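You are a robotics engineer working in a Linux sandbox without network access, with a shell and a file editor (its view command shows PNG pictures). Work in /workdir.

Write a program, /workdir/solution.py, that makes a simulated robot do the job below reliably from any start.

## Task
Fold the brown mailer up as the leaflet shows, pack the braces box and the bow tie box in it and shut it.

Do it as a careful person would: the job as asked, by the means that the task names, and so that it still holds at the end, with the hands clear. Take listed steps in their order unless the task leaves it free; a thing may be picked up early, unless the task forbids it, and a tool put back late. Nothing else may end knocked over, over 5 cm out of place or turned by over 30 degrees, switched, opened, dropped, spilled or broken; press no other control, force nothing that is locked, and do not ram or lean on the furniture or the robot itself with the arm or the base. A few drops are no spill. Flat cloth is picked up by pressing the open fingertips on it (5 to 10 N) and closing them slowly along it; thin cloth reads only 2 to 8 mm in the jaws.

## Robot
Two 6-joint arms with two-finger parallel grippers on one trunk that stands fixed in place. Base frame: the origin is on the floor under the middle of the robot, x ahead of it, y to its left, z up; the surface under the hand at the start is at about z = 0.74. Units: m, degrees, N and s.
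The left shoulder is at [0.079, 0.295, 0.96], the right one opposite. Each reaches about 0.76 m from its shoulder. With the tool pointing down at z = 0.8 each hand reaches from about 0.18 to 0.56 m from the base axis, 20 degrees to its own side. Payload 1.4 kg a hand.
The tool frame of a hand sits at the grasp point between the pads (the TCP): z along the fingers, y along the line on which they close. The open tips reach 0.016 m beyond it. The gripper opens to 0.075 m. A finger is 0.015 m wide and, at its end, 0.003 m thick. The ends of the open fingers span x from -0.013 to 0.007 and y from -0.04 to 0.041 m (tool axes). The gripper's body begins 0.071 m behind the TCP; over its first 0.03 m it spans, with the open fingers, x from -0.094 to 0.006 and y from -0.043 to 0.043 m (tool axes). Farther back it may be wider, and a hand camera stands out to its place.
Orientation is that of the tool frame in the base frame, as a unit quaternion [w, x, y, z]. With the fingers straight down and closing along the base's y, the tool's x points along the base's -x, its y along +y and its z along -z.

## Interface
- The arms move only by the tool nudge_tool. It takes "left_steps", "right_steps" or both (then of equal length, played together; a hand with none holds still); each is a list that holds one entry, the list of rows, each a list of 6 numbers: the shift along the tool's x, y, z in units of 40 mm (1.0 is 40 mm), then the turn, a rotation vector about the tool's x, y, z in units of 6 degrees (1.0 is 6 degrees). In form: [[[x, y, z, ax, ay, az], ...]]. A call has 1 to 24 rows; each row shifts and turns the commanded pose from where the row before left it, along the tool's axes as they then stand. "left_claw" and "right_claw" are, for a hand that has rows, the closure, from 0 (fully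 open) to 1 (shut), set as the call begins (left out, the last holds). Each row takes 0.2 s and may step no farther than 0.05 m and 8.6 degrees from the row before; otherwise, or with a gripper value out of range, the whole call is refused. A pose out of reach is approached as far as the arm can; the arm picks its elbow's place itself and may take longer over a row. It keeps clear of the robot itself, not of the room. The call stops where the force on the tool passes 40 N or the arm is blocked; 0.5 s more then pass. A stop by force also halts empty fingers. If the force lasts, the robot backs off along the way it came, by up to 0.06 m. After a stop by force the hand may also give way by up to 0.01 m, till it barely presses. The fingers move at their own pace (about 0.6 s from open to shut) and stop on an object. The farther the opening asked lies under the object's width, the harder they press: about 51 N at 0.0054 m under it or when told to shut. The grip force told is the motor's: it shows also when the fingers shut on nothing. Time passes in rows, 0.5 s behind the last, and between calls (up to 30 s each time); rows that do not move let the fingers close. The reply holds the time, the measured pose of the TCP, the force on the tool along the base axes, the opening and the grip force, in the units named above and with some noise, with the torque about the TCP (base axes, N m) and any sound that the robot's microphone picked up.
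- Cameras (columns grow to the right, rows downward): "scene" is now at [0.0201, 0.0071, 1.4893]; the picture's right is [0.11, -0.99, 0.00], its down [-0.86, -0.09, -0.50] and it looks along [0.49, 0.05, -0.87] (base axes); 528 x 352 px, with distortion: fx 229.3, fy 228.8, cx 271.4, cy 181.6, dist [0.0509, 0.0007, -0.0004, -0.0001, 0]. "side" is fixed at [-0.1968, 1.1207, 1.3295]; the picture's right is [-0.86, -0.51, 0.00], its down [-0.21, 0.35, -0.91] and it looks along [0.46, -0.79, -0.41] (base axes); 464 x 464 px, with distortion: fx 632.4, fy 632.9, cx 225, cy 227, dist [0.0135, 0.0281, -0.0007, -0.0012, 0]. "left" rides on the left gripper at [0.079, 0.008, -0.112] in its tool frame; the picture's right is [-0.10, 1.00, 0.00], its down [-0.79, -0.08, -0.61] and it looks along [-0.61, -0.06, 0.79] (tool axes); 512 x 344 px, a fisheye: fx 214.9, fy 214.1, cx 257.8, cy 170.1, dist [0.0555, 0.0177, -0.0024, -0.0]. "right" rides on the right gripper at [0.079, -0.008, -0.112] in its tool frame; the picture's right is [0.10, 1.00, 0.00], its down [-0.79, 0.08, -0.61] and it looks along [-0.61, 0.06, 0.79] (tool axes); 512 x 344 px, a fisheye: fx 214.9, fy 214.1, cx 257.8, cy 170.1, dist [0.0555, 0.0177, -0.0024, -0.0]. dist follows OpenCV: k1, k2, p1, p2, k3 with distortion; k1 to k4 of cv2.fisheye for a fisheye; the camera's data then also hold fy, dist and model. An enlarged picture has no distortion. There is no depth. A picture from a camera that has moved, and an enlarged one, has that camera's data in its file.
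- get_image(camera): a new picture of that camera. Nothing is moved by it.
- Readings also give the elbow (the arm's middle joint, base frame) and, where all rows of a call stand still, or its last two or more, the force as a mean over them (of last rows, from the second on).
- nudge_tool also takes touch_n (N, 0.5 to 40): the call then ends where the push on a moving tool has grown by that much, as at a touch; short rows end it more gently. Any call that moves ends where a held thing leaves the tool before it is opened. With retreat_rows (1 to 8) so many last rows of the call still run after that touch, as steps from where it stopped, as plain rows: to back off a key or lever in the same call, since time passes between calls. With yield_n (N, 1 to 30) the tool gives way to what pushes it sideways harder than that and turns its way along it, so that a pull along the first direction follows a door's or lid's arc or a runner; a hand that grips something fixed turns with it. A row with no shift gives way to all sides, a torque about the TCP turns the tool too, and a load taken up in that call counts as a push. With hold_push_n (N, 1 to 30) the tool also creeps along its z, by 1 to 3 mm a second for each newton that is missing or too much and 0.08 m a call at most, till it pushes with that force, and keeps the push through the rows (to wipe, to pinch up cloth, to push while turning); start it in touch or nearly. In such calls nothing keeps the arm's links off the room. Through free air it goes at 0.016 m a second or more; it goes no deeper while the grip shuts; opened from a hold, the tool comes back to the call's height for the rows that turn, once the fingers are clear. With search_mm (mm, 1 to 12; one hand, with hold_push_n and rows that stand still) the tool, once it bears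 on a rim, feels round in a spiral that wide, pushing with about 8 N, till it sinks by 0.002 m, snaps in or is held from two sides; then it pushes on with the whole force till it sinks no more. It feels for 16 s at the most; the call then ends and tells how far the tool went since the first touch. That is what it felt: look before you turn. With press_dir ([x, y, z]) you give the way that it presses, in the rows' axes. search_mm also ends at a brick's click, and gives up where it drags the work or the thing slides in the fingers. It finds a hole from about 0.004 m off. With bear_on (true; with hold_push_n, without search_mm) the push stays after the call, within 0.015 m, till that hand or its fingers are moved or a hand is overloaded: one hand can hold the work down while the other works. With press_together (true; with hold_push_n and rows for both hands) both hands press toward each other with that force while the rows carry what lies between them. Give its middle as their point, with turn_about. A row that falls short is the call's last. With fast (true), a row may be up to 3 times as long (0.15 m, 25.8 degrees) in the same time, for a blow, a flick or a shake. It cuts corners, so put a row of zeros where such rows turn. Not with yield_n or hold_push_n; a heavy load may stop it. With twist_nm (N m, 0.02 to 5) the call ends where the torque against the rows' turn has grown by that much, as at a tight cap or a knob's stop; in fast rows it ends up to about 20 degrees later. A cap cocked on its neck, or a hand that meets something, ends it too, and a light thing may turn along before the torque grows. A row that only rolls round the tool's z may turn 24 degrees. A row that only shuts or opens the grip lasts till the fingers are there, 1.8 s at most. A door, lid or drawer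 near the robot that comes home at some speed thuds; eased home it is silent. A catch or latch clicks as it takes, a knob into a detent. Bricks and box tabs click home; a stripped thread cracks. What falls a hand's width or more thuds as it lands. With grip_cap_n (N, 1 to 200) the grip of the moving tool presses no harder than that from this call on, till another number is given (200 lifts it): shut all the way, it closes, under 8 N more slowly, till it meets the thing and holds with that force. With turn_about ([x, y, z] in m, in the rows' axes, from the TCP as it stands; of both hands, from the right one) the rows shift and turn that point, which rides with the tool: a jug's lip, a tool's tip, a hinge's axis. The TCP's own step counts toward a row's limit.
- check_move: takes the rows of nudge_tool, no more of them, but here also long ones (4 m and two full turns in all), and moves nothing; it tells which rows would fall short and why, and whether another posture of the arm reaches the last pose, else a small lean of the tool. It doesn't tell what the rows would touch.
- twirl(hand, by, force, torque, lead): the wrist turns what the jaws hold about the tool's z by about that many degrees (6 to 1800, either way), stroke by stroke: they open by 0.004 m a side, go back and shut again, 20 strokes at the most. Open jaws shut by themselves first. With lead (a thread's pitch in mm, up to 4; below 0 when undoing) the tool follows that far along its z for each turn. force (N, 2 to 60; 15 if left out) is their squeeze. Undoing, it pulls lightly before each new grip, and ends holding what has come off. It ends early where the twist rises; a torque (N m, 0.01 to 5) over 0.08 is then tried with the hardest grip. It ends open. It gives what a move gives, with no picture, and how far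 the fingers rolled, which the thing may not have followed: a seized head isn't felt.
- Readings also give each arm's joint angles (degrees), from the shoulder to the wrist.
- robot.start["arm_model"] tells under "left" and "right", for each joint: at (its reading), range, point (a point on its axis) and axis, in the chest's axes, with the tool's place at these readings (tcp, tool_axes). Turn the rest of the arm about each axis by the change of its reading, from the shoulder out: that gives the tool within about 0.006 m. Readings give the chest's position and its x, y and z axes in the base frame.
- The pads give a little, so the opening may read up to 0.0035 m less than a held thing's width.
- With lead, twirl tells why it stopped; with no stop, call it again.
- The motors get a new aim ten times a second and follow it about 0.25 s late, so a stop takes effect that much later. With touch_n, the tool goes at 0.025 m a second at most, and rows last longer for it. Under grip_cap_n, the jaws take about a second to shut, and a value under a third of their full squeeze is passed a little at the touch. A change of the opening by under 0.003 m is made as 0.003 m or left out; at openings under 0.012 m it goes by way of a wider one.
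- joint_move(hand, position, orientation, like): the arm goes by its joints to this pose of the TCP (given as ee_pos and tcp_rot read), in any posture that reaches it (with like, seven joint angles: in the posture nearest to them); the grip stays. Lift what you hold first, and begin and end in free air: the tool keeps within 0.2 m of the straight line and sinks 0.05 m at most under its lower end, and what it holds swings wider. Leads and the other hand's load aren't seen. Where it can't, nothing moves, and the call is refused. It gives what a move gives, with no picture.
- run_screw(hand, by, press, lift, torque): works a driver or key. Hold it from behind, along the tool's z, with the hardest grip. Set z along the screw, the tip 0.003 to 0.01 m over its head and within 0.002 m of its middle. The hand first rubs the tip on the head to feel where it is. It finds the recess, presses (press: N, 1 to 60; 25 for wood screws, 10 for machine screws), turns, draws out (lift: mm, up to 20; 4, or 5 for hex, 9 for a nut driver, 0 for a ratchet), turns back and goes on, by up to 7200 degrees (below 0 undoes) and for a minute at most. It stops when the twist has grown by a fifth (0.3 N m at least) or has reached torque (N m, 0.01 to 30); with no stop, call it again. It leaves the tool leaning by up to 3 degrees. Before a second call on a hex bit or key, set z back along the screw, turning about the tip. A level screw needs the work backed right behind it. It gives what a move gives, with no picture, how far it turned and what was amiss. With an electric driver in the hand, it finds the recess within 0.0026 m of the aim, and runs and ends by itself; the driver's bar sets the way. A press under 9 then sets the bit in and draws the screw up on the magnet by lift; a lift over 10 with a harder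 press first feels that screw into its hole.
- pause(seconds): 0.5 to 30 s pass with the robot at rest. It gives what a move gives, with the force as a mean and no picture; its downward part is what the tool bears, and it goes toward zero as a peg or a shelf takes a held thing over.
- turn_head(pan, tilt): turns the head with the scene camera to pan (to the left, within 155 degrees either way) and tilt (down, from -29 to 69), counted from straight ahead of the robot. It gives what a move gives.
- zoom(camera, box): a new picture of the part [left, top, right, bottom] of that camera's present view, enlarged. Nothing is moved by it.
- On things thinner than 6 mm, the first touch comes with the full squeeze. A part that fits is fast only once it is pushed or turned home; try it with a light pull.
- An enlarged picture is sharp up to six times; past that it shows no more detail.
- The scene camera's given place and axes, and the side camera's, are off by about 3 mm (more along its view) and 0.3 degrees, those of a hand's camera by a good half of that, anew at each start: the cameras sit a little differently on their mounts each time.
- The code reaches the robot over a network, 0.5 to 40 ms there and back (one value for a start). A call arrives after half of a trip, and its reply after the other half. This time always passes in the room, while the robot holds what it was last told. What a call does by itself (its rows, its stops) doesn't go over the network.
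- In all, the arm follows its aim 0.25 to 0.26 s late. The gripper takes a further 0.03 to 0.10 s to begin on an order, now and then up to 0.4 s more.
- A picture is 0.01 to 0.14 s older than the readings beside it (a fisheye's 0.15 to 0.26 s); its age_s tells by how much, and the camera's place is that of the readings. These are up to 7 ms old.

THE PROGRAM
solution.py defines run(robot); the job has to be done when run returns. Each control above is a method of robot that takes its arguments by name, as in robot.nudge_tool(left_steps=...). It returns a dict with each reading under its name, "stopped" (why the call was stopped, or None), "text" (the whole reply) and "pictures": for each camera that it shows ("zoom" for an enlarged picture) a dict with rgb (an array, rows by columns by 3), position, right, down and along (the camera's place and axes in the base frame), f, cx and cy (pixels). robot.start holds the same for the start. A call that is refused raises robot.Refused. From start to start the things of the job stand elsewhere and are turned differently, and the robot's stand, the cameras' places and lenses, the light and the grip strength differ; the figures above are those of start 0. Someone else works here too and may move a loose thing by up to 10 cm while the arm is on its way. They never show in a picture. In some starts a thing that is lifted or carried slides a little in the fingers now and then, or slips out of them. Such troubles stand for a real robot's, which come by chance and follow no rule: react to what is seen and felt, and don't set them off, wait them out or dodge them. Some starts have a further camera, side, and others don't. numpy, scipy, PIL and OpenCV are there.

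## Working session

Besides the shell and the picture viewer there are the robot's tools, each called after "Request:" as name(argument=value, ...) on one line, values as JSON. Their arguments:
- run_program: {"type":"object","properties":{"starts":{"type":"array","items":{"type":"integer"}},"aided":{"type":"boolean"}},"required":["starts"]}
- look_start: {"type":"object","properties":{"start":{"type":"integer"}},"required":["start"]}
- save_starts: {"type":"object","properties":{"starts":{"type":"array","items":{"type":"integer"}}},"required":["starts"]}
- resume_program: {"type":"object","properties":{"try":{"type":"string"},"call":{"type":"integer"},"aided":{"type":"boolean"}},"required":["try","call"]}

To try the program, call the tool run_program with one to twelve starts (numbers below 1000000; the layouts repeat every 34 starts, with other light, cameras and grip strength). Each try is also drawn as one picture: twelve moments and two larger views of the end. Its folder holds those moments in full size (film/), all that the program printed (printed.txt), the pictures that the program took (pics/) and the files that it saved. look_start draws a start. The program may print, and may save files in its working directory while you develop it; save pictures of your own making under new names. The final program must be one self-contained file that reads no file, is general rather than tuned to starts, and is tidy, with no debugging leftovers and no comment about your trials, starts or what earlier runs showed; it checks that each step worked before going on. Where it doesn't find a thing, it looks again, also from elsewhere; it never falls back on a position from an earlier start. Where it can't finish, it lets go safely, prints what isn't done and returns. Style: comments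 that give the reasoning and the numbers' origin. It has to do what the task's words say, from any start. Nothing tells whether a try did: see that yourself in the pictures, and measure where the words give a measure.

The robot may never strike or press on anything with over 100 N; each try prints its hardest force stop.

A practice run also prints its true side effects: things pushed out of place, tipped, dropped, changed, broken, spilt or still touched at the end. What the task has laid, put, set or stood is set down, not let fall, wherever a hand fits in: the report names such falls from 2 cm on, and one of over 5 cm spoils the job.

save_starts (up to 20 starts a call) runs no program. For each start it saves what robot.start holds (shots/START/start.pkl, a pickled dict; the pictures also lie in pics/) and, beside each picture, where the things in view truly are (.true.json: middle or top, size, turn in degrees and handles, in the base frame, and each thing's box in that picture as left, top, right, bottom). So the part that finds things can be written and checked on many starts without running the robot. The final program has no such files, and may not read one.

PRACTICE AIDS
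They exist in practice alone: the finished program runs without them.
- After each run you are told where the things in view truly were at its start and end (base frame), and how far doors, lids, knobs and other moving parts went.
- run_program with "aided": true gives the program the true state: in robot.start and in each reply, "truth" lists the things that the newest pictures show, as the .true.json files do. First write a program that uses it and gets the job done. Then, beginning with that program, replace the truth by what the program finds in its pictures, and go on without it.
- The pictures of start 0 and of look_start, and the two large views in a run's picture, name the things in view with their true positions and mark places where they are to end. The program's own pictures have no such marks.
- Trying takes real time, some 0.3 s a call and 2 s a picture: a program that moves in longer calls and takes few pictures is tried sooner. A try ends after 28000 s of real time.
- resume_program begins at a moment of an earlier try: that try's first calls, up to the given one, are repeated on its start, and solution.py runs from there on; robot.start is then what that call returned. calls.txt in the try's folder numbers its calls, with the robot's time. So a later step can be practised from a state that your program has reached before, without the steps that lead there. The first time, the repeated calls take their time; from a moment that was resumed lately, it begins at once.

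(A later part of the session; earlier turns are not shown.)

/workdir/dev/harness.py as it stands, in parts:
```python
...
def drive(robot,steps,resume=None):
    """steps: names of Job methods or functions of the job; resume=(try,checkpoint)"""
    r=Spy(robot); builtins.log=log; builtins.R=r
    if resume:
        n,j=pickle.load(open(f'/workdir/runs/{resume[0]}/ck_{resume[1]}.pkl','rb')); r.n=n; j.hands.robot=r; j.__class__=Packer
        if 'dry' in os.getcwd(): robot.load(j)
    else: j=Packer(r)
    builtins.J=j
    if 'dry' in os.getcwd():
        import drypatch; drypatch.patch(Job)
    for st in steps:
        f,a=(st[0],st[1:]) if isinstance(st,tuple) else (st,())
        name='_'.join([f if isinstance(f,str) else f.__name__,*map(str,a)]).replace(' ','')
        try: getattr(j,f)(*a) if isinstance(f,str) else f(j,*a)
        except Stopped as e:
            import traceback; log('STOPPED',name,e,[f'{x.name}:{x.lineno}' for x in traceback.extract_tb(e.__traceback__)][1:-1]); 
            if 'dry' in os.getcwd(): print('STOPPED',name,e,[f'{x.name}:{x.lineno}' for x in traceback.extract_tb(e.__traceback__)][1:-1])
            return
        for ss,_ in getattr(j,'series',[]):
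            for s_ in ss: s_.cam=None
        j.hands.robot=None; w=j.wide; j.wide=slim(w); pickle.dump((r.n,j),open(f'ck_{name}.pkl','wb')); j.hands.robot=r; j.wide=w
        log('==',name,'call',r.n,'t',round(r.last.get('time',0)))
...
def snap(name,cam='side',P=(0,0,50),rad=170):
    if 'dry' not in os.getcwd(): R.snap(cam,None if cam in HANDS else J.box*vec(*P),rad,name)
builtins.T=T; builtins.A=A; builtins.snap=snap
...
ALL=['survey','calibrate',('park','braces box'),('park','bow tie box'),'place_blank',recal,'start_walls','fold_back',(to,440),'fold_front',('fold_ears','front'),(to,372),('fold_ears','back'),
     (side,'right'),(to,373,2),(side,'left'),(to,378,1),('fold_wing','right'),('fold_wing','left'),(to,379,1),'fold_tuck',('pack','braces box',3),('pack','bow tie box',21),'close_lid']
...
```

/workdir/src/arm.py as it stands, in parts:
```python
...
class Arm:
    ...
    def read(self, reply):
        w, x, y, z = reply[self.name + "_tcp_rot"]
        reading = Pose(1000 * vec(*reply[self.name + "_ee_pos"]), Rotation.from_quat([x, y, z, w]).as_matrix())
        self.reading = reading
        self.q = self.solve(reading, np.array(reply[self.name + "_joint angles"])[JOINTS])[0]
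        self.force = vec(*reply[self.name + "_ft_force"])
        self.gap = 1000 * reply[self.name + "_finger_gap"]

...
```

```bash
cd /workdir && cat src/pack.py dev/dbg.py dev/L
```

```text
from fold import *
# ---
class Packer(Folder):
    def pack(self, name, height):
        for _ in range(4):
            self.find_goods(name)
            side = 230 * np.sign((self.box.inv() * self.goods[name].p)[0])
            stops = [(side, -15, 16), (side, -15, 82), (0, -15, 82), (0, 3, 82), (0, 3, height + 10), (0, 3, height + 1)]
            hand, grasp, route = self.pick(name, [[self.box * Pose(stop, rot((4, 0, 0))) for stop in stops]])
            arm, ways = self.arms[hand], [stop * grasp for stop in route]
            done = (self.carry(hand, name, arm.aim.shifted(16 * UP), *ways[:4], step=20)
                    and self.carry(hand, name, ways[4], (ways[5], -2 * UP), step=6))
            log('  down', done, hand, arm.gap, self.finger_place(hand), T(), R.T[name]['centre'], R.T[name]['tilt'])  # DEV
            self.go(hand, arm.aim, gap=GOODS[name][1] + 7)
            high = arm.aim.shifted((ways[3].p[2] + 20 - arm.aim.p[2]) * UP)
            self.go(hand, high, *[way.shifted(20 * UP) for way in ways[2:0:-1] if abs(self.finger_place(hand)[0]) < 150], step=15)
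            self.rest(hand)
            self.track()
            log('  packed', T(), R.T[name]['centre'], R.T[name]['tilt'], R.T[name]['yaw'])  # DEV
            if done:
                return
        raise Stopped(f"the {name} could not be packed")

    def fork(self, lid, radius, gap=75, lean=14, push=(0, 0, 0)):
        """The far finger behind the lid, the near one in front of the tuck flap."""
        frame = panel_poses({"back": 89, "lid": lid})["lid"]
        spot = frame * (5, 117.5 + radius, 0)
        if lid < lean:
            spot = frame * (5, 227.2, 0) + (109.7 - radius) * vec(0, sin(lean), -cos(lean))
        pose, push = self.way("right", spot, 15, lean, roll=90, push=push)
        return pose.shifted(self.box.R @ rot((0, 15, 0)) @ rot((lean, 0, 0)) @ (0, -gap / 2, 0)), push

    def close_lid(self):
        k = ('B', 'lid', 'tuck', 'rw', 'lw', 'F')  # DEV
        arm = self.arms["right"]
        self.hold("left", (88, -22), 42, 6, roll=0, force=24, height=64)
        handsnap("left", 's_hold', (-90, -20, 64), 50)  # DEV
        if self.finger_place("left")[2] < 48:
            raise Stopped("the hand slipped off the side wall")
        pose, push = self.fork(self.folds["lid"] - 3, 92)
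        self.approach("right", (pose.shifted(self.box.R @ (0, 10, 0)), push), gap=75, back=70, up=35)
        self.go("right", *[self.fork(lid, radius, 75, lean, (0, -2, -2 * sin(lid))) for lid, radius, lean in
                           ((-26, 85, 12), (0, 85, 8), (15, 88, 2), (30, 88, -2), (44, 84, -2), (50, 68, 5))], step=10)
        log('  over', T(*k), arm.force)  # DEV
        offset = np.zeros(3)
        for lid, radius, gap, lean, pull in ((50, 67, 58, 9, 1), (50, 66, 44, 14, 0), (59, 58, 44, 14, 0), (68, 52, 47, 12, 0),
                                             (73, 54, 54, 5, 0), (77, 54, 64, 0, 0), (82, 54, 75, -3, 0)):
            pose, push = self.fork(lid, radius, gap, lean, (0, -pull, -4))
            self.go("right", (pose.shifted(offset), push), gap=gap, step=6)
            miss = pose * TIP - arm.pose * TIP
            offset[:2] += 0.7 * miss[:2]
            log('  ', lid, T(*k), arm.force, round(arm.gap), miss)  # DEV
        self.release("left")
        self.go("right", self.fork(90, 54, 75, -5, -14 * UP), step=6)
        self.wait(3)
        self.folds.update(lid=90, tuck=90)
        self.withdraw("right", back=30, up=70)
        self.track()
        snap('s_shut', 'scene', P=(0, 0, 60), rad=130)  # DEV
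        log('  end', T(*k))  # DEV
import sys,os,json,pickle,re; sys.path.insert(0,'/workdir/src')
from see import *
np.set_printoptions(precision=1,suppress=True,linewidth=200)
LOG=open('log.txt','w')
def log(*a): print(*a,file=LOG,flush=True)
AB={'front wall':'F','back wall':'B','lid':'lid','tuck flap':'tuck'}
for s_,c_ in (('left','l'),('right','r')):
    for n_,a_ in (('front ear','fe'),('back ear','be'),('outer wall','o'),('wall top','t'),('inner wall','i'),('lid wing','w')): AB[s_+' '+n_]=c_+a_
class Spy:
    """wraps the robot: keeps truth, logs odd replies"""
    watch=True
    def __init__(s,r):
        s.r=r; s.start={**pickle.load(open(f'/workdir/shots/{start_no()%34}/start.pkl','rb')),**r.start} if 'arm_model' not in r.start else r.start; s.Refused=r.Refused; s.n=0; s.T={}; s.seen=[]; s.note(r.start); s.cams={}; s.last=r.start
    def note(s,r):
        if 'truth' in r:
            s.seen=[t['name'].replace('brown mailer ','') for t in r['truth']]
            s.T.update(zip(s.seen,r['truth']))
    def __getattr__(s,name):
        def f(**k):
            b=s.T.get('brown mailer'); s.n+=1; r=getattr(s.r,name)(**k); s.note(r); c=s.T.get('brown mailer')
            if b and c and s.watch:
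                d=1000*(np.array(c['centre'])-b['centre'])
                if np.linalg.norm(d)>4 or abs(wrap(c['yaw']-b['yaw']))>2:
                    import inspect; log('   ~~',s.n,name,d.round(),c['yaw']-b['yaw'],'/'.join(f'{f.function}:{f.lineno}' for f in inspect.stack()[::-1] if f.filename.endswith(('job.py','fold.py','pack.py')) and f.function!='go'))
            if name in('nudge_tool','joint_move','pause'):
                s.last=r
                ex=[l for l in r['text'].split('\n') if l.strip() and not l.startswith(('time','left_','right_','chest','head','left joints','right joints','stops so far'))]
                if 'held thing' in (r['stopped'] or '') and len(ex)<2: return r
                if ex or r['stopped']: log('   >>',s.n,(r['stopped'] or '')[:70],[e[:90] for e in ex if not e.startswith('stopped')])
            return r
        return f
    def A(s,*ks):
        d={AB[n]:s.T[n]['now'] for n in s.seen if n in AB}
        return ' '.join(f"{k}={d[k]:.0f}" if k in d else k+'=?' for k in (ks or sorted(d)))
    def a(s,k):
        return [s.T[n]['now'] for n in s.T if AB.get(n)==k][0]
    def box(s):
        t=s.T['brown mailer']; return f"c={np.array(t['centre'])*1000} yaw={t['yaw']} tilt={t['tilt']}"
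    def snap(s,cam,P=None,rad=150,name=None):
        if cam not in s.cams or P is None or cam in HANDS: p=s.get_image(camera=cam)['pictures'][cam]; s.cams[cam]=Camera(p)
        if P is not None:
            c=s.cams[cam]; u,v=c.project(P)[0]; r=rad*c.f[0]/np.linalg.norm(P-c.pose.p); H,W=c.rgb.shape[:2]; w=r*W/H
            p=s.zoom(camera=cam,box=[float(max(0,u-w)),float(max(0,v-r)),float(min(W,u+w)),float(min(H,v+r))])['pictures']['zoom']
        if name: cv2.imwrite(name+'.png',p['rgb'][:,:,::-1])
        return p
def start_no(): return int(re.search(r'start(\d+)',os.getcwd()).group(1))
DOWN=np.diag([-1.,1,-1])
def rest(h): return Pose((300,420*(1 if h=='left' else -1),1000),DOWN)
def views(arm,B,n=8):
    C=[]
    for dx,dy in ((-60,60),(40,60),(-60,-40),(40,-40),(0,0)):
        for yaw in range(-160,161,40):
            for tilt in ((0,0),(0,35),(35,0),(-35,0),(0,-25)):
                R=rot((0,0,yaw))@DOWN@rot((*tilt,0)); P=Pose(B.p+(dx,dy*arm.side,110),R)
                c=P*(79,0,-112); al=R@(-0.61,0,0.79)
                if al[2]>-0.55 or np.linalg.norm(c+al*(TABLE-c[2])/al[2]-B*(0,30,0))>120 or (P*(-44,0,-190))[0]<240: continue
                q,miss=arm.joints_for(P,arm.first_guess(P))
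                if miss<1 and arm.margin(q)>8: C.append((q,P))
    Q=np.array([c[0] for c in C])*(2,2,2,1,1,.5); I=[int(np.argmin(np.linalg.norm(Q-Q.mean(0),axis=1)))]
    while len(I)<n: I.append(int(np.argmax(np.linalg.norm(Q[:,None]-Q[I],axis=2).min(1))))
    return [C[i][1] for i in sorted(I,key=lambda i:C[i][0][5])]
def setup(robot):
    r=Spy(robot); H=Hands(r); f=f'/workdir/dev/cal{start_no()}.pkl'
    for h in HANDS: H.jump(h,rest(h))
    if 'dry' in os.getcwd() and not os.path.exists(f):
        t=r.T['brown mailer']; return r,H,on_table(t['centre'][0]*1000,t['centre'][1]*1000,t['yaw'])
    if not os.path.exists(f):
        t=r.T['brown mailer']; B=on_table(t['centre'][0]*1000,t['centre'][1]*1000,t['yaw']); S=[]
        for h in HANDS:
            for P in views(H.arms[h],B):
                H.jump(h,P); H.call('pause',seconds=0.5); s=Sight(H.arms[h],H.call('get_image',camera=h)['pictures'][h])
                if s.match(B): S.append(s)
            H.jump(h,rest(h))
        B,cost=calibrate(H.arms,S,B); log('cal',len(S),cost,B.p,B.yaw)
        pickle.dump(({h:H.arms[h].error for h in HANDS},B),open(f,'wb'))
    e,B=pickle.load(open(f,'rb'))
    for h in HANDS: H.arms[h].error=e[h]; H.jump(h,rest(h))
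    return r,H,B
TIP=vec(1.5,0,16)
def at(B,p,z,x,off=TIP):
    R=B.R@axes(z,x); return Pose(B*p-R@vec(*off),R)
def where(H,h,B,off=TIP): return B.inv()*(H.arms[h].pose*vec(*off))
#!/bin/bash
cd /workdir; d=$(ls -d runs/* | sort -t/ -k2 -n | tail -1); cat $d/log.txt | cut -c1-${W:-220}; grep -A40 Traceback $d/printed.txt | grep -E "^  File|Error|Refused" | tail -6 | cut -c1-150
exit 0
```

Request:
resume_program(try="075_start33", call=450, aided=true)

```text
start 33: the program ran to its end; ended at 805 s after 26 calls; force stops 0; side effects: none; picture: runs/077_start33/film.png
truly, at the start (base frame, m): brown mailer middle [0.35, -0.066, 0.741], turned -94.0 degrees; braces box middle [0.349, -0.449, 0.749], turned 81.0 degrees; brown mailer inside top [0.354, -0.066, 0.743], turned -94.0 degrees; bow tie box middle [0.418, 0.261, 0.749], turned -157.0 degrees; brown mailer right inner wall middle [0.336, -0.256, 0.741], turned to 0.0 degrees (shut 90.0, open 0.0); brown mailer left wall top middle [0.362, 0.092, 0.741], turned to 0.0 degrees (shut 90.0, open 0.0); brown mailer left outer wall middle [0.359, 0.058, 0.741], turned to -0.0 degrees (shut 90.0, open 0.0); brown mailer left front ear middle [0.273, 0.055, 0.741], turned to -0.0 degrees (shut 90.0, open 0.0); brown mailer right wall top middle [0.338, -0.223, 0.741], turned to 0.0 degrees (shut 90.0, open 0.0); brown mailer left inner wall middle [0.364, 0.125, 0.741], turned to 0.0 degrees (shut 90.0, open 0.0); brown mailer right outer wall middle [0.341, -0.189, 0.741], turned to -0.0 degrees (shut 90.0, open 0.0); brown mailer right back ear middle [0.427, -0.187, 0.741], turned to 0.0 degrees (shut 90.0, open 0.0); brown mailer left back ear middle [0.444, 0.042, 0.741], turned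 to 0.0 degrees (shut 90.0, open 0.0); brown mailer right front ear middle [0.256, -0.174, 0.741], turned to -0.0 degrees (shut 90.0, open 0.0); brown mailer front wall middle [0.263, -0.059, 0.741], turned to -0.0 degrees (shut 90.0, open 0.0); brown mailer back wall middle [0.437, -0.072, 0.741], turned to -0.0 degrees (shut 90.0, open 0.0)
truly, at the end (base frame, m): bow tie box middle [0.376, -0.005, 0.77], turned 90.0 degrees; brown mailer right wall top middle [0.376, -0.093, 0.803], turned to 83.9 degrees (shut 90.0, open 0.0); brown mailer left wall top middle [0.376, 0.087, 0.802], turned to 91.4 degrees (shut 90.0, open 0.0); brown mailer right front ear middle [0.344, -0.093, 0.771], turned to 89.5 degrees (shut 90.0, open 0.0); brown mailer right outer wall middle [0.376, -0.097, 0.772], turned to 89.6 degrees (shut 90.0, open 0.0); brown mailer right inner wall middle [0.376, -0.089, 0.773], turned to 95.4 degrees (shut 90.0, open 0.0); brown mailer right lid wing middle [0.376, -0.085, 0.778], turned to 89.0 degrees (shut 90.0, open 0.0); brown mailer left outer wall middle [0.376, 0.09, 0.772], turned to 89.6 degrees (shut 90.0, open 0.0); brown mailer right back ear middle [0.406, -0.093, 0.77], turned to 89.5 degrees (shut 90.0, open 0.0); brown mailer left inner wall middle [0.376, 0.083, 0.772], turned to 87.9 degrees (shut 90.0, open 0.0); brown mailer left lid wing middle [0.376, 0.079, 0.778], turned to 89.0 degrees (shut 90.0, open 0.0)
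truly, parts that move: brown mailer right inner wall turns from 90 (shut) to 0 (open) degrees: 0 at the start, 0 to 95.5 on the way, 95.4 at the end; brown mailer left wall top turns from 90 (shut) to 0 (open) degrees: 0 at the start, 0 to 91.9 on the way, 91.4 at the end; brown mailer left outer wall turns from 90 (shut) to 0 (open) degrees: -0 at the start, -0 to 90.4 on the way, 89.6 at the end; brown mailer left front ear turns from 90 (shut) to 0 (open) degrees: -0 at the start, -0 to 90.1 on the way, 89.5 at the end; brown mailer right wall top turns from 90 (shut) to 0 (open) degrees: 0 at the start, 0 to 83.9 on the way, 83.9 at the end; brown mailer left inner wall turns from 90 (shut) to 0 (open) degrees: 0 at the start, 0 to 95.2 on the way, 87.9 at the end; brown mailer right outer wall turns from 90 (shut) to 0 (open) degrees: -0 at the start, -0 to 89.6 on the way, 89.6 at the end; brown mailer right back ear turns from 90 (shut) to 0 (open) degrees: 0 at the start, 0 to 89.5 on the way, 89.5 at the end
```

```bash
cd /workdir && dev/L; ls runs/077_start33
```

```text
  hold [ 91.5 -22.9  58.7] [ 0.1  2.5 25.3]
  over [383,-3,0 y-89 t0] B=89 lid=50 tuck=85 rw=88 lw=89 F=90 [ 0.6 -0.2  1.5]
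   50 [383,-3,0 y-89 t0] B=89 lid=53 tuck=89 rw=88 lw=89 F=90 [2.1 2.1 2.5] 58 [7.5 3.3 3.1]
   50 [383,-3,0 y-89 t0] B=91 lid=53 tuck=120 rw=88 lw=89 F=90 [-0.4 -0.4  0.9] 42 [3.6 3.9 4. ]
   59 [383,-3,0 y-89 t0] B=91 lid=58 tuck=131 rw=88 lw=89 F=90 [-3.7 -4.8  3.7] 43 [0.2 2.9 2.3]
   68 [383,-3,0 y-89 t0] B=90 lid=61 tuck=134 rw=88 lw=89 F=90 [-0.7  1.5  9.7] 48 [-5.8  0.4 -1.2]
   73 [383,-3,0 y-89 t0] B=90 lid=60 tuck=125 rw=88 lw=89 F=90 [-2.2 -4.1  6. ] 54 [-9.1 -2.  -2.4]
   77 [383,-3,0 y-89 t0] B=91 lid=62 tuck=111 rw=88 lw=89 F=90 [ 1.7 -0.9  3.7] 65 [-10.1  -3.4  -2.1]
   82 [383,-3,0 y-89 t0] B=91 lid=69 tuck=104 rw=88 lw=89 F=90 [ 3.5 -2.1  3.5] 75 [-9.2 -3.1 -1. ]
   ~~ 468 nudge_tool [-6.  0.  0.] -1.0 close_lid:53/release:19/withdraw:158
  track [380.6  -6.2 -90.9] [376,-3,0 y-90 t0] 
  end [376,-3,0 y-90 t0] B=91 lid=91 tuck=88 rw=89 lw=89 F=89
== close_lid call 476 t 805
calls.txt
ck_close_lid.pkl
film
film.png
log.txt
pics
printed.txt
s_hold.png
s_shut.png
solution.py
```

View /workdir/runs/077_start33/film.png

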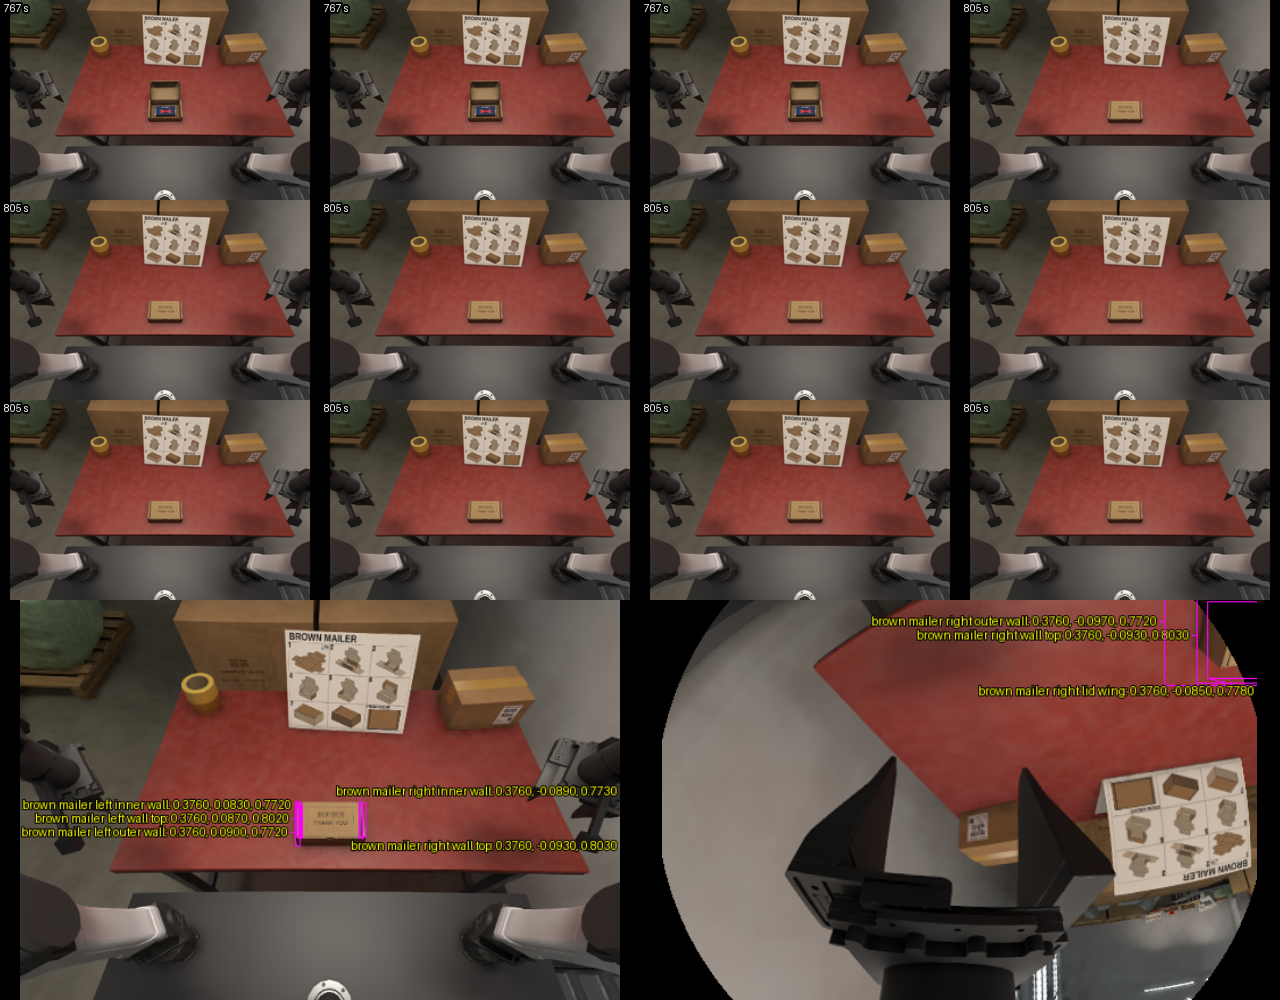

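```bash
cd /workdir && python3 - <<'E'
import re
s=open('dev/harness.py').read()
s=s.replace("""    if 'dry' not in os.getcwd(): R.snap(cam,None if cam in HANDS else J.box*vec(*P),rad,name)""","""    if cam=='side' and 'side' not in R.start['pictures']: cam='scene'
    if 'dry' not in os.getcwd(): R.snap(cam,None if cam in HANDS else J.box*vec(*P),rad,name)""")
s=s.replace("except Stopped as e:","except (Stopped,robot.Refused) as e:")
open('dev/harness.py','w').write(s)
E
cat > solution.py <<'E'
import sys; sys.path.insert(0,'/workdir/dev')
from harness import *
def run(robot): drive(robot,ALL)
E
cat dev/dry.py | head -70; for n in $(seq 0 33); do ls shots/$n/pics | grep -c side.png; done | tr '\n' ' '
```

```text
"""dry run of solution.py against a perfect kinematic robot (reach check only)"""
import sys,os,pickle,runpy; sys.path.insert(0,'/workdir/src')
sys.path.insert(0,'/workdir/dev')
from body import *
import inspect
n=int(sys.argv[1]); d=f'/tmp/dry_start{n}'; os.makedirs(d,exist_ok=True); os.chdir(d)
SEEN=set(); HM=float(os.environ.get('HM',25))
import builtins
from body import _F
_TR={}; _HP=hand_points(0)
def card(c,skip):
    J=builtins.J
    if not hasattr(J,'box'): return 99,''
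    key=tuple(sorted(J.folds.items()))
    if key not in _TR:
        T=panel_poses(J.folds); _TR[key]=(cKDTree(card_cloud(J.folds)),np.concatenate([[k]*len(FILL[k]) for k in PANELS]))
    m=np.ones(len(c),bool); m[:NF]=np.r_[_F[:,2],_F[:,2]]<=16-skip
    d,i=_TR[key][0].query(J.box.inv()*c[m],distance_upper_bound=60); k=d.argmin()
    n=np.nonzero(m)[0][k]; part='finger' if n<NF else 'wrist' if n>=len(_HP) else 'cam' if _HP[n,0]>10 else 'body'
    return (d[k],str(_TR[key][1][i[k]])+'/'+part) if d[k]<60 else (99,'')
def tell(bad):
    if bad:
        ln='/'.join(f'{f.function}:{f.lineno}' for f in inspect.stack()[::-1] if f.filename.endswith(('job.py','fold.py','pack.py')) and f.function not in('go',))
        if (ln,tuple(bad)) not in SEEN: print(ln,bad); SEEN.add((ln,tuple(bad)))
CM=float(os.environ.get('CM',10))
class Dry:
    Refused=Exception
    def __init__(s):
        s.start=pickle.load(open(f'/workdir/shots/{n}/start.pkl','rb')); s.A={h:Arm(h,s.start) for h in HANDS}
        import json; T=json.load(open(f'/workdir/shots/{n}/pics/000_scene.true.json')); s.start['truth']=T if isinstance(T,list) else T['things']
        s.state=dict(s.start,stopped=None,text='')
        for a in s.A.values(): a.read(s.start)
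    def load(s,j):
        for h in HANDS: s.A[h].error=j.arms[h].error; s.A[h].gap=j.arms[h].gap; s.put(h,j.arms[h].command,j.arms[h].q); s.state[h+'_finger_gap']=j.arms[h].gap/1000
    def put(s,h,P,q=None):
        a=s.A[h]; a.q=a.solve(P,a.q if q is None else q)[0]; a.reading=P; x,y,z,w=Rotation.from_matrix(P.R).as_quat()
        s.state.update({h+'_ee_pos':P.p/1000,h+'_tcp_rot':[w,x,y,z],h+'_joint angles':np.insert(a.q,2,0)})
    def joint_move(s,hand,position,orientation,like):
        w,x,y,z=orientation; q=np.array(like)[JOINTS]
        if s.A[hand].margin(q)<0: print('JUMP out of range',hand,q.round())
        a=s.A[hand]; o=s.A['left' if hand=='right' else 'right']; oc=cKDTree(cloud(o,o.q,o.gap)); C=[cloud(a,a.q+t*(q-a.q),a.gap) for t in np.linspace(0,1,16)]
        d,name=min(card(c,0) for c in C); hh=min(oc.query(c,distance_upper_bound=80)[0].min() for c in C)
        tell({k:round(v) for k,v,lim in (('JUMP '+name,d,20),('JUMP hands',hh,30)) if v<lim})
        s.put(hand,Pose(1000*vec(*position),Rotation.from_quat([x,y,z,w]).as_matrix()),q); return s.state
    def nudge_tool(s,**k):
        s.state["text"]="heard: click" if k.get("grip_cap_n")==13 else ""
        for h in HANDS:
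            if h+'_claw' in k: s.A[h].gap=75*(1-k[h+'_claw']); s.state[h+'_finger_gap']=s.A[h].gap/1000
        n=max(len(k.get(h+'_steps',[[]])[0]) for h in HANDS); worst={}
        for i in range(n):
            for h in HANDS:
                if h+'_steps' in k: row=k[h+'_steps'][0][i]; s.put(h,s.A[h].reading*Pose(40*vec(*row[:3]),rot(6*vec(*row[3:]))))
            if i%3==0 or i==n-1:
                C={h:cloud(s.A[h],s.A[h].q,s.A[h].gap) for h in HANDS}
                for h in HANDS:
                    if h+'_steps' in k: d,name=card(C[h],40); worst['@'+name]=min(worst.get('@'+name,1e9),d)
                c=clear(C); c.update({h[0]+'joint':2.5*min(s.A[h].margin(s.A[h].q),s.A[h].q[2]-32) for h in HANDS})
                for a,b in c.items(): worst[a]=min(worst.get(a,1e9),b)
        bad={a:round(b/(2.5 if 'joint' in a else 1)) for a,b in worst.items() if b<(3 if 'table' in a else CM if '@' in a else HM if a=='hands' else 15)}
        tell(bad)
        return s.state
    def zoom(s,**k): return dict(s.state,pictures={'zoom':s.start['pictures']['scene']})
    def __getattr__(s,name): return lambda **k:s.state
runpy.run_path('/workdir/solution.py')['run'](Dry()); print('dry ok')
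1 1 1 1 1 1 1 1 1 1 1 1 1 1 1 1 1 1 1 1 1 1 1 1 1 1 1 1 1 1 1 1 1 1 
```

Request:
run_program(starts=[0,1,2,3], aided=true)

```text
start 0: the program ran to its end; ended at 587 s after 375 calls; force stops 0; side effects: wj mailer is still touched; wj mailer right inner is still touched; picture: runs/078_start0/film.png
truly, at the start (base frame, m): brown mailer middle [0.463, 0.097, 0.741], turned -152.0 degrees; braces box middle [0.426, -0.341, 0.749], turned 78.0 degrees; brown mailer inside top [0.465, 0.094, 0.743], turned -152.0 degrees; bow tie box middle [0.434, 0.474, 0.749], turned 112.0 degrees; brown mailer right front ear middle [0.321, 0.119, 0.741], turned to -0.0 degrees (shut 90.0, open 0.0); brown mailer front wall middle [0.422, 0.174, 0.741], turned to 0.0 degrees (shut 90.0, open 0.0); brown mailer right inner wall middle [0.294, 0.008, 0.741], turned to 0.0 degrees (shut 90.0, open 0.0); brown mailer right wall top middle [0.323, 0.024, 0.741], turned to 0.0 degrees (shut 90.0, open 0.0); brown mailer right back ear middle [0.401, -0.032, 0.741], turned to 0.0 degrees (shut 90.0, open 0.0); brown mailer right outer wall middle [0.353, 0.039, 0.741], turned to -0.0 degrees (shut 90.0, open 0.0); brown mailer right lid wing middle [0.451, -0.104, 0.741], turned to 0.0 degrees (shut 90.0, open 0.0); brown mailer left front ear middle [0.524, 0.227, 0.741], turned to -0.0 degrees (shut 90.0, open 0.0); brown mailer left outer wall middle [0.572, 0.155, 0.741], turned to -0.0 degrees (shut 90.0, open 0.0); brown mailer back wall middle [0.503, 0.02, 0.741], turned to -0.0 degrees (shut 90.0, open 0.0); brown mailer left wall top middle [0.602, 0.171, 0.741], turned to 0.0 degrees (shut 90.0, open 0.0); brown mailer lid middle [0.543,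 -0.055, 0.741], turned to -0.0 degrees (shut 90.0, open 0.0)
truly, at the end (base frame, m): brown mailer middle [0.375, 0.008, 0.741], turned -89.0 degrees; braces box middle [0.43, -0.376, 0.749], turned 1.0 degrees; brown mailer inside top [0.379, 0.008, 0.743], turned -89.0 degrees; bow tie box middle [0.434, 0.474, 0.749], turned 112.0 degrees; brown mailer right outer wall middle [0.376, -0.086, 0.772], turned to 89.8 degrees (shut 90.0, open 0.0); brown mailer right inner wall middle [0.376, -0.078, 0.775], turned to 109.5 degrees (shut 90.0, open 0.0); brown mailer right front ear middle [0.342, -0.083, 0.773], turned to 89.5 degrees (shut 90.0, open 0.0); brown mailer right wall top middle [0.376, -0.083, 0.804], turned to 66.9 degrees (shut 90.0, open 0.0); brown mailer right back ear middle [0.412, -0.082, 0.774], turned to 89.5 degrees (shut 90.0, open 0.0); brown mailer back wall middle [0.436, 0.008, 0.772], turned to 82.6 degrees (shut 90.0, open 0.0); brown mailer left back ear middle [0.41, 0.101, 0.774], turned to 83.6 degrees (shut 90.0, open 0.0); brown mailer left front ear middle [0.34, 0.1, 0.773], turned to 84.5 degrees (shut 90.0, open 0.0); brown mailer front wall middle [0.316, 0.007, 0.772], turned to 85.5 degrees (shut 90.0, open 0.0); brown mailer left outer wall middle [0.374, 0.132, 0.742], turned to 0.6 degrees (shut 90.0, open 0.0); brown mailer lid middle [0.446, 0.009, 0.857], turned to 0.6 degrees (shut 90.0, open 0.0); brown mailer right lid wing middle [0.448, -0.096, 0.857], turned to -1.4 degrees (shut 90.0, open 0.0)
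truly, parts that move: brown mailer right front ear turns from 90 (shut) to 0 (open) degrees: -0 at the start, -28.4 to 146.3 on the way, 89.5 at the end; brown mailer front wall turns from 90 (shut) to 0 (open) degrees: 0 at the start, 0 to 147.3 on the way, 85.5 at the end; brown mailer right inner wall turns from 90 (shut) to 0 (open) degrees: 0 at the start, -1.5 to 114 on the way, 109.5 at the end; brown mailer right wall top turns from 90 (shut) to 0 (open) degrees: 0 at the start, -0.1 to 75.7 on the way, 66.9 at the end; brown mailer right back ear turns from 90 (shut) to 0 (open) degrees: 0 at the start, -21.8 to 135.4 on the way, 89.5 at the end; brown mailer right outer wall turns from 90 (shut) to 0 (open) degrees: -0 at the start, -0.2 to 90.4 on the way, 89.8 at the end; brown mailer right lid wing turns from 90 (shut) to 0 (open) degrees: 0 at the start, -1.4 to 0.2 on the way, -1.4 at the end; brown mailer left front ear turns from 90 (shut) to 0 (open) degrees: -0 at the start, -22.7 to 143.9 on the way, 84.5 at the end

start 1: the program ran to its end; ended at 501 s after 323 calls; force stops 4, the hardest at 40 N; side effects: wj mailer is still touched; picture: runs/078_start1/film.png
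truly, at the start (base frame, m): brown mailer middle [0.502, -0.087, 0.741], turned 58.0 degrees; braces box middle [0.561, -0.458, 0.749], turned 61.0 degrees; brown mailer inside top [0.499, -0.084, 0.743], turned 58.0 degrees; bow tie box middle [0.417, 0.412, 0.749], turned -70.0 degrees; brown mailer left inner wall middle [0.401, -0.249, 0.741], turned to 0.0 degrees (shut 90.0, open 0.0); brown mailer right lid wing middle [0.41, 0.093, 0.741], turned to 0.0 degrees (shut 90.0, open 0.0); brown mailer tuck flap middle [0.286, 0.047, 0.741], turned to -0.0 degrees (shut 90.0, open 0.0); brown mailer left wall top middle [0.419, -0.221, 0.741], turned to 0.0 degrees (shut 90.0, open 0.0)
truly, at the end (base frame, m): brown mailer middle [0.375, -0.002, 0.741], turned -93.0 degrees; braces box middle [0.561, -0.458, 0.749], turned 61.0 degrees; brown mailer inside top [0.379, -0.002, 0.743], turned -93.0 degrees; bow tie box middle [0.417, 0.412, 0.749], turned -70.0 degrees; brown mailer back wall middle [0.438, -0.005, 0.772], turned to 78.5 degrees (shut 90.0, open 0.0); brown mailer left back ear middle [0.417, 0.09, 0.775], turned to 82.4 degrees (shut 90.0, open 0.0); brown mailer left outer wall middle [0.381, 0.122, 0.741], turned to 0.0 degrees (shut 90.0, open 0.0); brown mailer front wall middle [0.288, 0.002, 0.742], turned to 0.1 degrees (shut 90.0, open 0.0); brown mailer lid middle [0.454, -0.005, 0.855], turned to 0.4 degrees (shut 90.0, open 0.0); brown mailer left wall top middle [0.382, 0.156, 0.742], turned to 0.3 degrees (shut 90.0, open 0.0); brown mailer left lid wing middle [0.459, 0.099, 0.856], turned to 0.4 degrees (shut 90.0, open 0.0); brown mailer left front ear middle [0.295, 0.117, 0.742], turned to 0.4 degrees (shut 90.0, open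 0.0); brown mailer right back ear middle [0.444, -0.117, 0.768], turned to -29.0 degrees (shut 90.0, open 0.0); brown mailer right outer wall middle [0.369, -0.126, 0.742], turned to 0.1 degrees (shut 90.0, open 0.0); brown mailer left inner wall middle [0.384, 0.189, 0.742], turned to -0.0 degrees (shut 90.0, open 0.0); brown mailer right lid wing middle [0.449, -0.11, 0.856], turned to 1.3 degrees (shut 90.0, open 0.0)
truly, parts that move: brown mailer left inner wall turns from 90 (shut) to 0 (open) degrees: 0 at the start, 0 to 0 on the way, -0 at the end; brown mailer right lid wing turns from 90 (shut) to 0 (open) degrees: 0 at the start, 0 to 1.5 on the way, 1.3 at the end; brown mailer tuck flap turns from 90 (shut) to 0 (open) degrees: -0 at the start, -0 to 0.3 on the way, 0.2 at the end; brown mailer left wall top turns from 90 (shut) to 0 (open) degrees: 0 at the start, 0 to 0.5 on the way, 0.3 at the end; brown mailer left outer wall turns from 90 (shut) to 0 (open) degrees: -0 at the start, -0.1 to 4 on the way, 0 at the end; brown mailer left front ear turns from 90 (shut) to 0 (open) degrees: -0 at the start, -0 to 0.5 on the way, 0.4 at the end; brown mailer left back ear turns from 90 (shut) to 0 (open) degrees: 0 at the start, -53.4 to 140.1 on the way, 82.4 at the end; brown mailer back wall turns from 90 (shut) to 0 (open) degrees: -0 at the start, -0.7 to 155.4 on the way, 78.5 at the end

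start 2: the program ran to its end; ended at 837 s after 531 calls; force stops 0; side effects: wj bow tie is still touched; wj braces was dropped, not set down; wj bow tie was dropped, not set down; braces box was let fall 69 cm into its place; bow tie box was let fall 68 cm into its place; picture: runs/078_start2/film.png
truly, at the start (base frame, m): brown mailer middle [0.448, -0.141, 0.741], turned -82.0 degrees; braces box middle [0.497, -0.549, 0.749], turned -20.0 degrees; brown mailer inside top [0.452, -0.141, 0.743], turned -82.0 degrees; bow tie box middle [0.565, 0.263, 0.749], turned -151.0 degrees; brown mailer right inner wall middle [0.476, -0.33, 0.741], turned to 0.0 degrees (shut 90.0, open 0.0); brown mailer right front ear middle [0.38, -0.268, 0.741], turned to -0.0 degrees (shut 90.0, open 0.0); brown mailer right wall top middle [0.471, -0.298, 0.741], turned to 0.0 degrees (shut 90.0, open 0.0); brown mailer left inner wall middle [0.42, 0.048, 0.741], turned to 0.0 degrees (shut 90.0, open 0.0); brown mailer right outer wall middle [0.466, -0.264, 0.741], turned to -0.0 degrees (shut 90.0, open 0.0)
truly, at the end (base frame, m): brown mailer middle [0.389, -0.001, 0.741], turned -91.0 degrees; braces box middle [0.223, -0.007, 0.055], turned 63.0 degrees; brown mailer inside top [0.393, -0.001, 0.743], turned -91.0 degrees; bow tie box middle [0.189, 0.025, 0.069], turned 75.0 degrees; brown mailer left front ear middle [0.306, 0.116, 0.742], turned to 1.1 degrees (shut 90.0, open 0.0); brown mailer front wall middle [0.303, 0.001, 0.742], turned to 0.1 degrees (shut 90.0, open 0.0); brown mailer left outer wall middle [0.391, 0.093, 0.772], turned to 89.6 degrees (shut 90.0, open 0.0); brown mailer left wall top middle [0.391, 0.089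, 0.803], turned to 82.2 degrees (shut 90.0, open 0.0); brown mailer left inner wall middle [0.391, 0.086, 0.773], turned to 97.1 degrees (shut 90.0, open 0.0); brown mailer left back ear middle [0.423, 0.089, 0.771], turned to 89.5 degrees (shut 90.0, open 0.0); brown mailer right front ear middle [0.302, -0.114, 0.742], turned to 1.1 degrees (shut 90.0, open 0.0); brown mailer back wall middle [0.446, -0.002, 0.772], turned to 88.9 degrees (shut 90.0, open 0.0); brown mailer left lid wing middle [0.472, 0.078, 0.858], turned to 93.7 degrees (shut 90.0, open 0.0); brown mailer right inner wall middle [0.388, -0.087, 0.773], turned to 96.7 degrees (shut 90.0, open 0.0); brown mailer right wall top middle [0.388, -0.091, 0.803], turned to 82.6 degrees (shut 90.0, open 0.0); brown mailer right outer wall middle [0.388, -0.094, 0.772], turned to 89.6 degrees (shut 90.0, open 0.0)
truly, parts that move: brown mailer right inner wall turns from 90 (shut) to 0 (open) degrees: 0 at the start, -1.9 to 109.8 on the way, 96.7 at the end; brown mailer right front ear turns from 90 (shut) to 0 (open) degrees: -0 at the start, -0 to 3.7 on the way, 1.1 at the end; brown mailer right wall top turns from 90 (shut) to 0 (open) degrees: 0 at the start, -0.1 to 99.1 on the way, 82.6 at the end; brown mailer left inner wall turns from 90 (shut) to 0 (open) degrees: 0 at the start, -0.4 to 106.8 on the way, 97.1 at the end; brown mailer right outer wall turns from 90 (shut) to 0 (open) degrees: -0 at the start, -6.3 to 90.4 on the way, 89.6 at the end; brown mailer front wall turns from 90 (shut) to 0 (open) degrees: 0 at the start, -12 to 0.2 on the way, 0.1 at the end; brown mailer right back ear turns from 90 (shut) to 0 (open) degrees: 0 at the start, -31.3 to 141.1 on the way, 89.5 at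 the end; brown mailer left back ear turns from 90 (shut) to 0 (open) degrees: 0 at the start, -31.3 to 142.9 on the way, 89.5 at the end

start 3: the program ran to its end; ended at 597 s after 389 calls; force stops 2, the hardest at 40 N; side effects: wj mailer is still touched; wj mailer right side is still touched; wj mailer right inner is still touched; picture: runs/078_start3/film.png
truly, at the start (base frame, m): brown mailer middle [0.405, 0.004, 0.741], turned -142.0 degrees; braces box middle [0.326, -0.359, 0.749], turned 177.0 degrees; brown mailer inside top [0.408, 0.001, 0.743], turned -142.0 degrees; bow tie box middle [0.437, 0.364, 0.749], turned 86.0 degrees; brown mailer front wall middle [0.352, 0.072, 0.741], turned to 0.0 degrees (shut 90.0, open 0.0); brown mailer right front ear middle [0.262, 0.001, 0.741], turned to -0.0 degrees (shut 90.0, open 0.0); brown mailer left front ear middle [0.443, 0.142, 0.741], turned to -0.0 degrees (shut 90.0, open 0.0); brown mailer right wall top middle [0.281, -0.093, 0.741], turned to 0.0 degrees (shut 90.0, open 0.0); brown mailer right back ear middle [0.367, -0.134, 0.741], turned to 0.0 degrees (shut 90.0, open 0.0); brown mailer right inner wall middle [0.255, -0.114, 0.741], turned to 0.0 degrees (shut 90.0, open 0.0); brown mailer right outer wall middle [0.307, -0.072, 0.741], turned to -0.0 degrees (shut 90.0, open 0.0); brown mailer left outer wall middle [0.503, 0.08, 0.741], turned to -0.0 degrees (shut 90.0, open 0.0); brown mailer right lid wing middle [0.429, -0.197, 0.741], turned to 0.0 degrees (shut 90.0, open 0.0); brown mailer left wall top middle [0.53, 0.101, 0.741], turned to 0.0 degrees (shut 90.0, open 0.0); brown mailer back wall middle [0.459, -0.065, 0.741], turned to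 -0.0 degrees (shut 90.0, open 0.0); brown mailer left inner wall middle [0.556, 0.122, 0.741], turned to 0.0 degrees (shut 90.0, open 0.0)
truly, at the end (base frame, m): brown mailer middle [0.385, -0.001, 0.744], turned -88.0 degrees; braces box middle [0.323, -0.376, 0.749], turned -180.0 degrees; brown mailer inside top [0.389, -0.001, 0.745], turned -88.0 degrees; bow tie box middle [0.432, 0.372, 0.749], turned 1.0 degrees; brown mailer right front ear middle [0.354, -0.092, 0.777], turned to 89.5 degrees (shut 90.0, open 0.0); brown mailer right outer wall middle [0.388, -0.093, 0.777], turned to 89.9 degrees (shut 90.0, open 0.0); brown mailer right inner wall middle [0.388, -0.085, 0.78], turned to 112.3 degrees (shut 90.0, open 0.0); brown mailer right wall top middle [0.388, -0.09, 0.808], turned to 63.2 degrees (shut 90.0, open 0.0); brown mailer back wall middle [0.445, 0.002, 0.774], turned to 82.0 degrees (shut 90.0, open 0.0); brown mailer right back ear middle [0.424, -0.089, 0.778], turned to 89.5 degrees (shut 90.0, open 0.0); brown mailer left back ear middle [0.417, 0.095, 0.774], turned to 82.2 degrees (shut 90.0, open 0.0); brown mailer left front ear middle [0.346, 0.091, 0.773], turned to 83.2 degrees (shut 90.0, open 0.0); brown mailer left outer wall middle [0.379, 0.123, 0.742], turned to 1.4 degrees (shut 90.0, open 0.0); brown mailer front wall middle [0.325, -0.003, 0.774], turned to 84.1 degrees (shut 90.0, open 0.0); brown mailer lid middle [0.457, 0.005, 0.859], turned to 0.3 degrees (shut 90.0, open 0.0); brown mailer left wall top middle [0.378, 0.157, 0.742], turned to 0.2 degrees (shut 90.0, open 0.0)
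truly, parts that move: brown mailer front wall turns from 90 (shut) to 0 (open) degrees: 0 at the start, 0 to 145.4 on the way, 84.1 at the end; brown mailer right front ear turns from 90 (shut) to 0 (open) degrees: -0 at the start, -24.5 to 147.5 on the way, 89.5 at the end; brown mailer left front ear turns from 90 (shut) to 0 (open) degrees: -0 at the start, -16.7 to 142.3 on the way, 83.2 at the end; brown mailer right wall top turns from 90 (shut) to 0 (open) degrees: 0 at the start, -0.1 to 71.5 on the way, 63.2 at the end; brown mailer right back ear turns from 90 (shut) to 0 (open) degrees: 0 at the start, -10.5 to 137.5 on the way, 89.5 at the end; brown mailer right inner wall turns from 90 (shut) to 0 (open) degrees: 0 at the start, -2.4 to 117.1 on the way, 112.3 at the end; brown mailer right outer wall turns from 90 (shut) to 0 (open) degrees: -0 at the start, -0.3 to 90.4 on the way, 89.9 at the end; brown mailer left outer wall turns from 90 (shut) to 0 (open) degrees: -0 at the start, -0 to 4 on the way, 1.4 at the end
```

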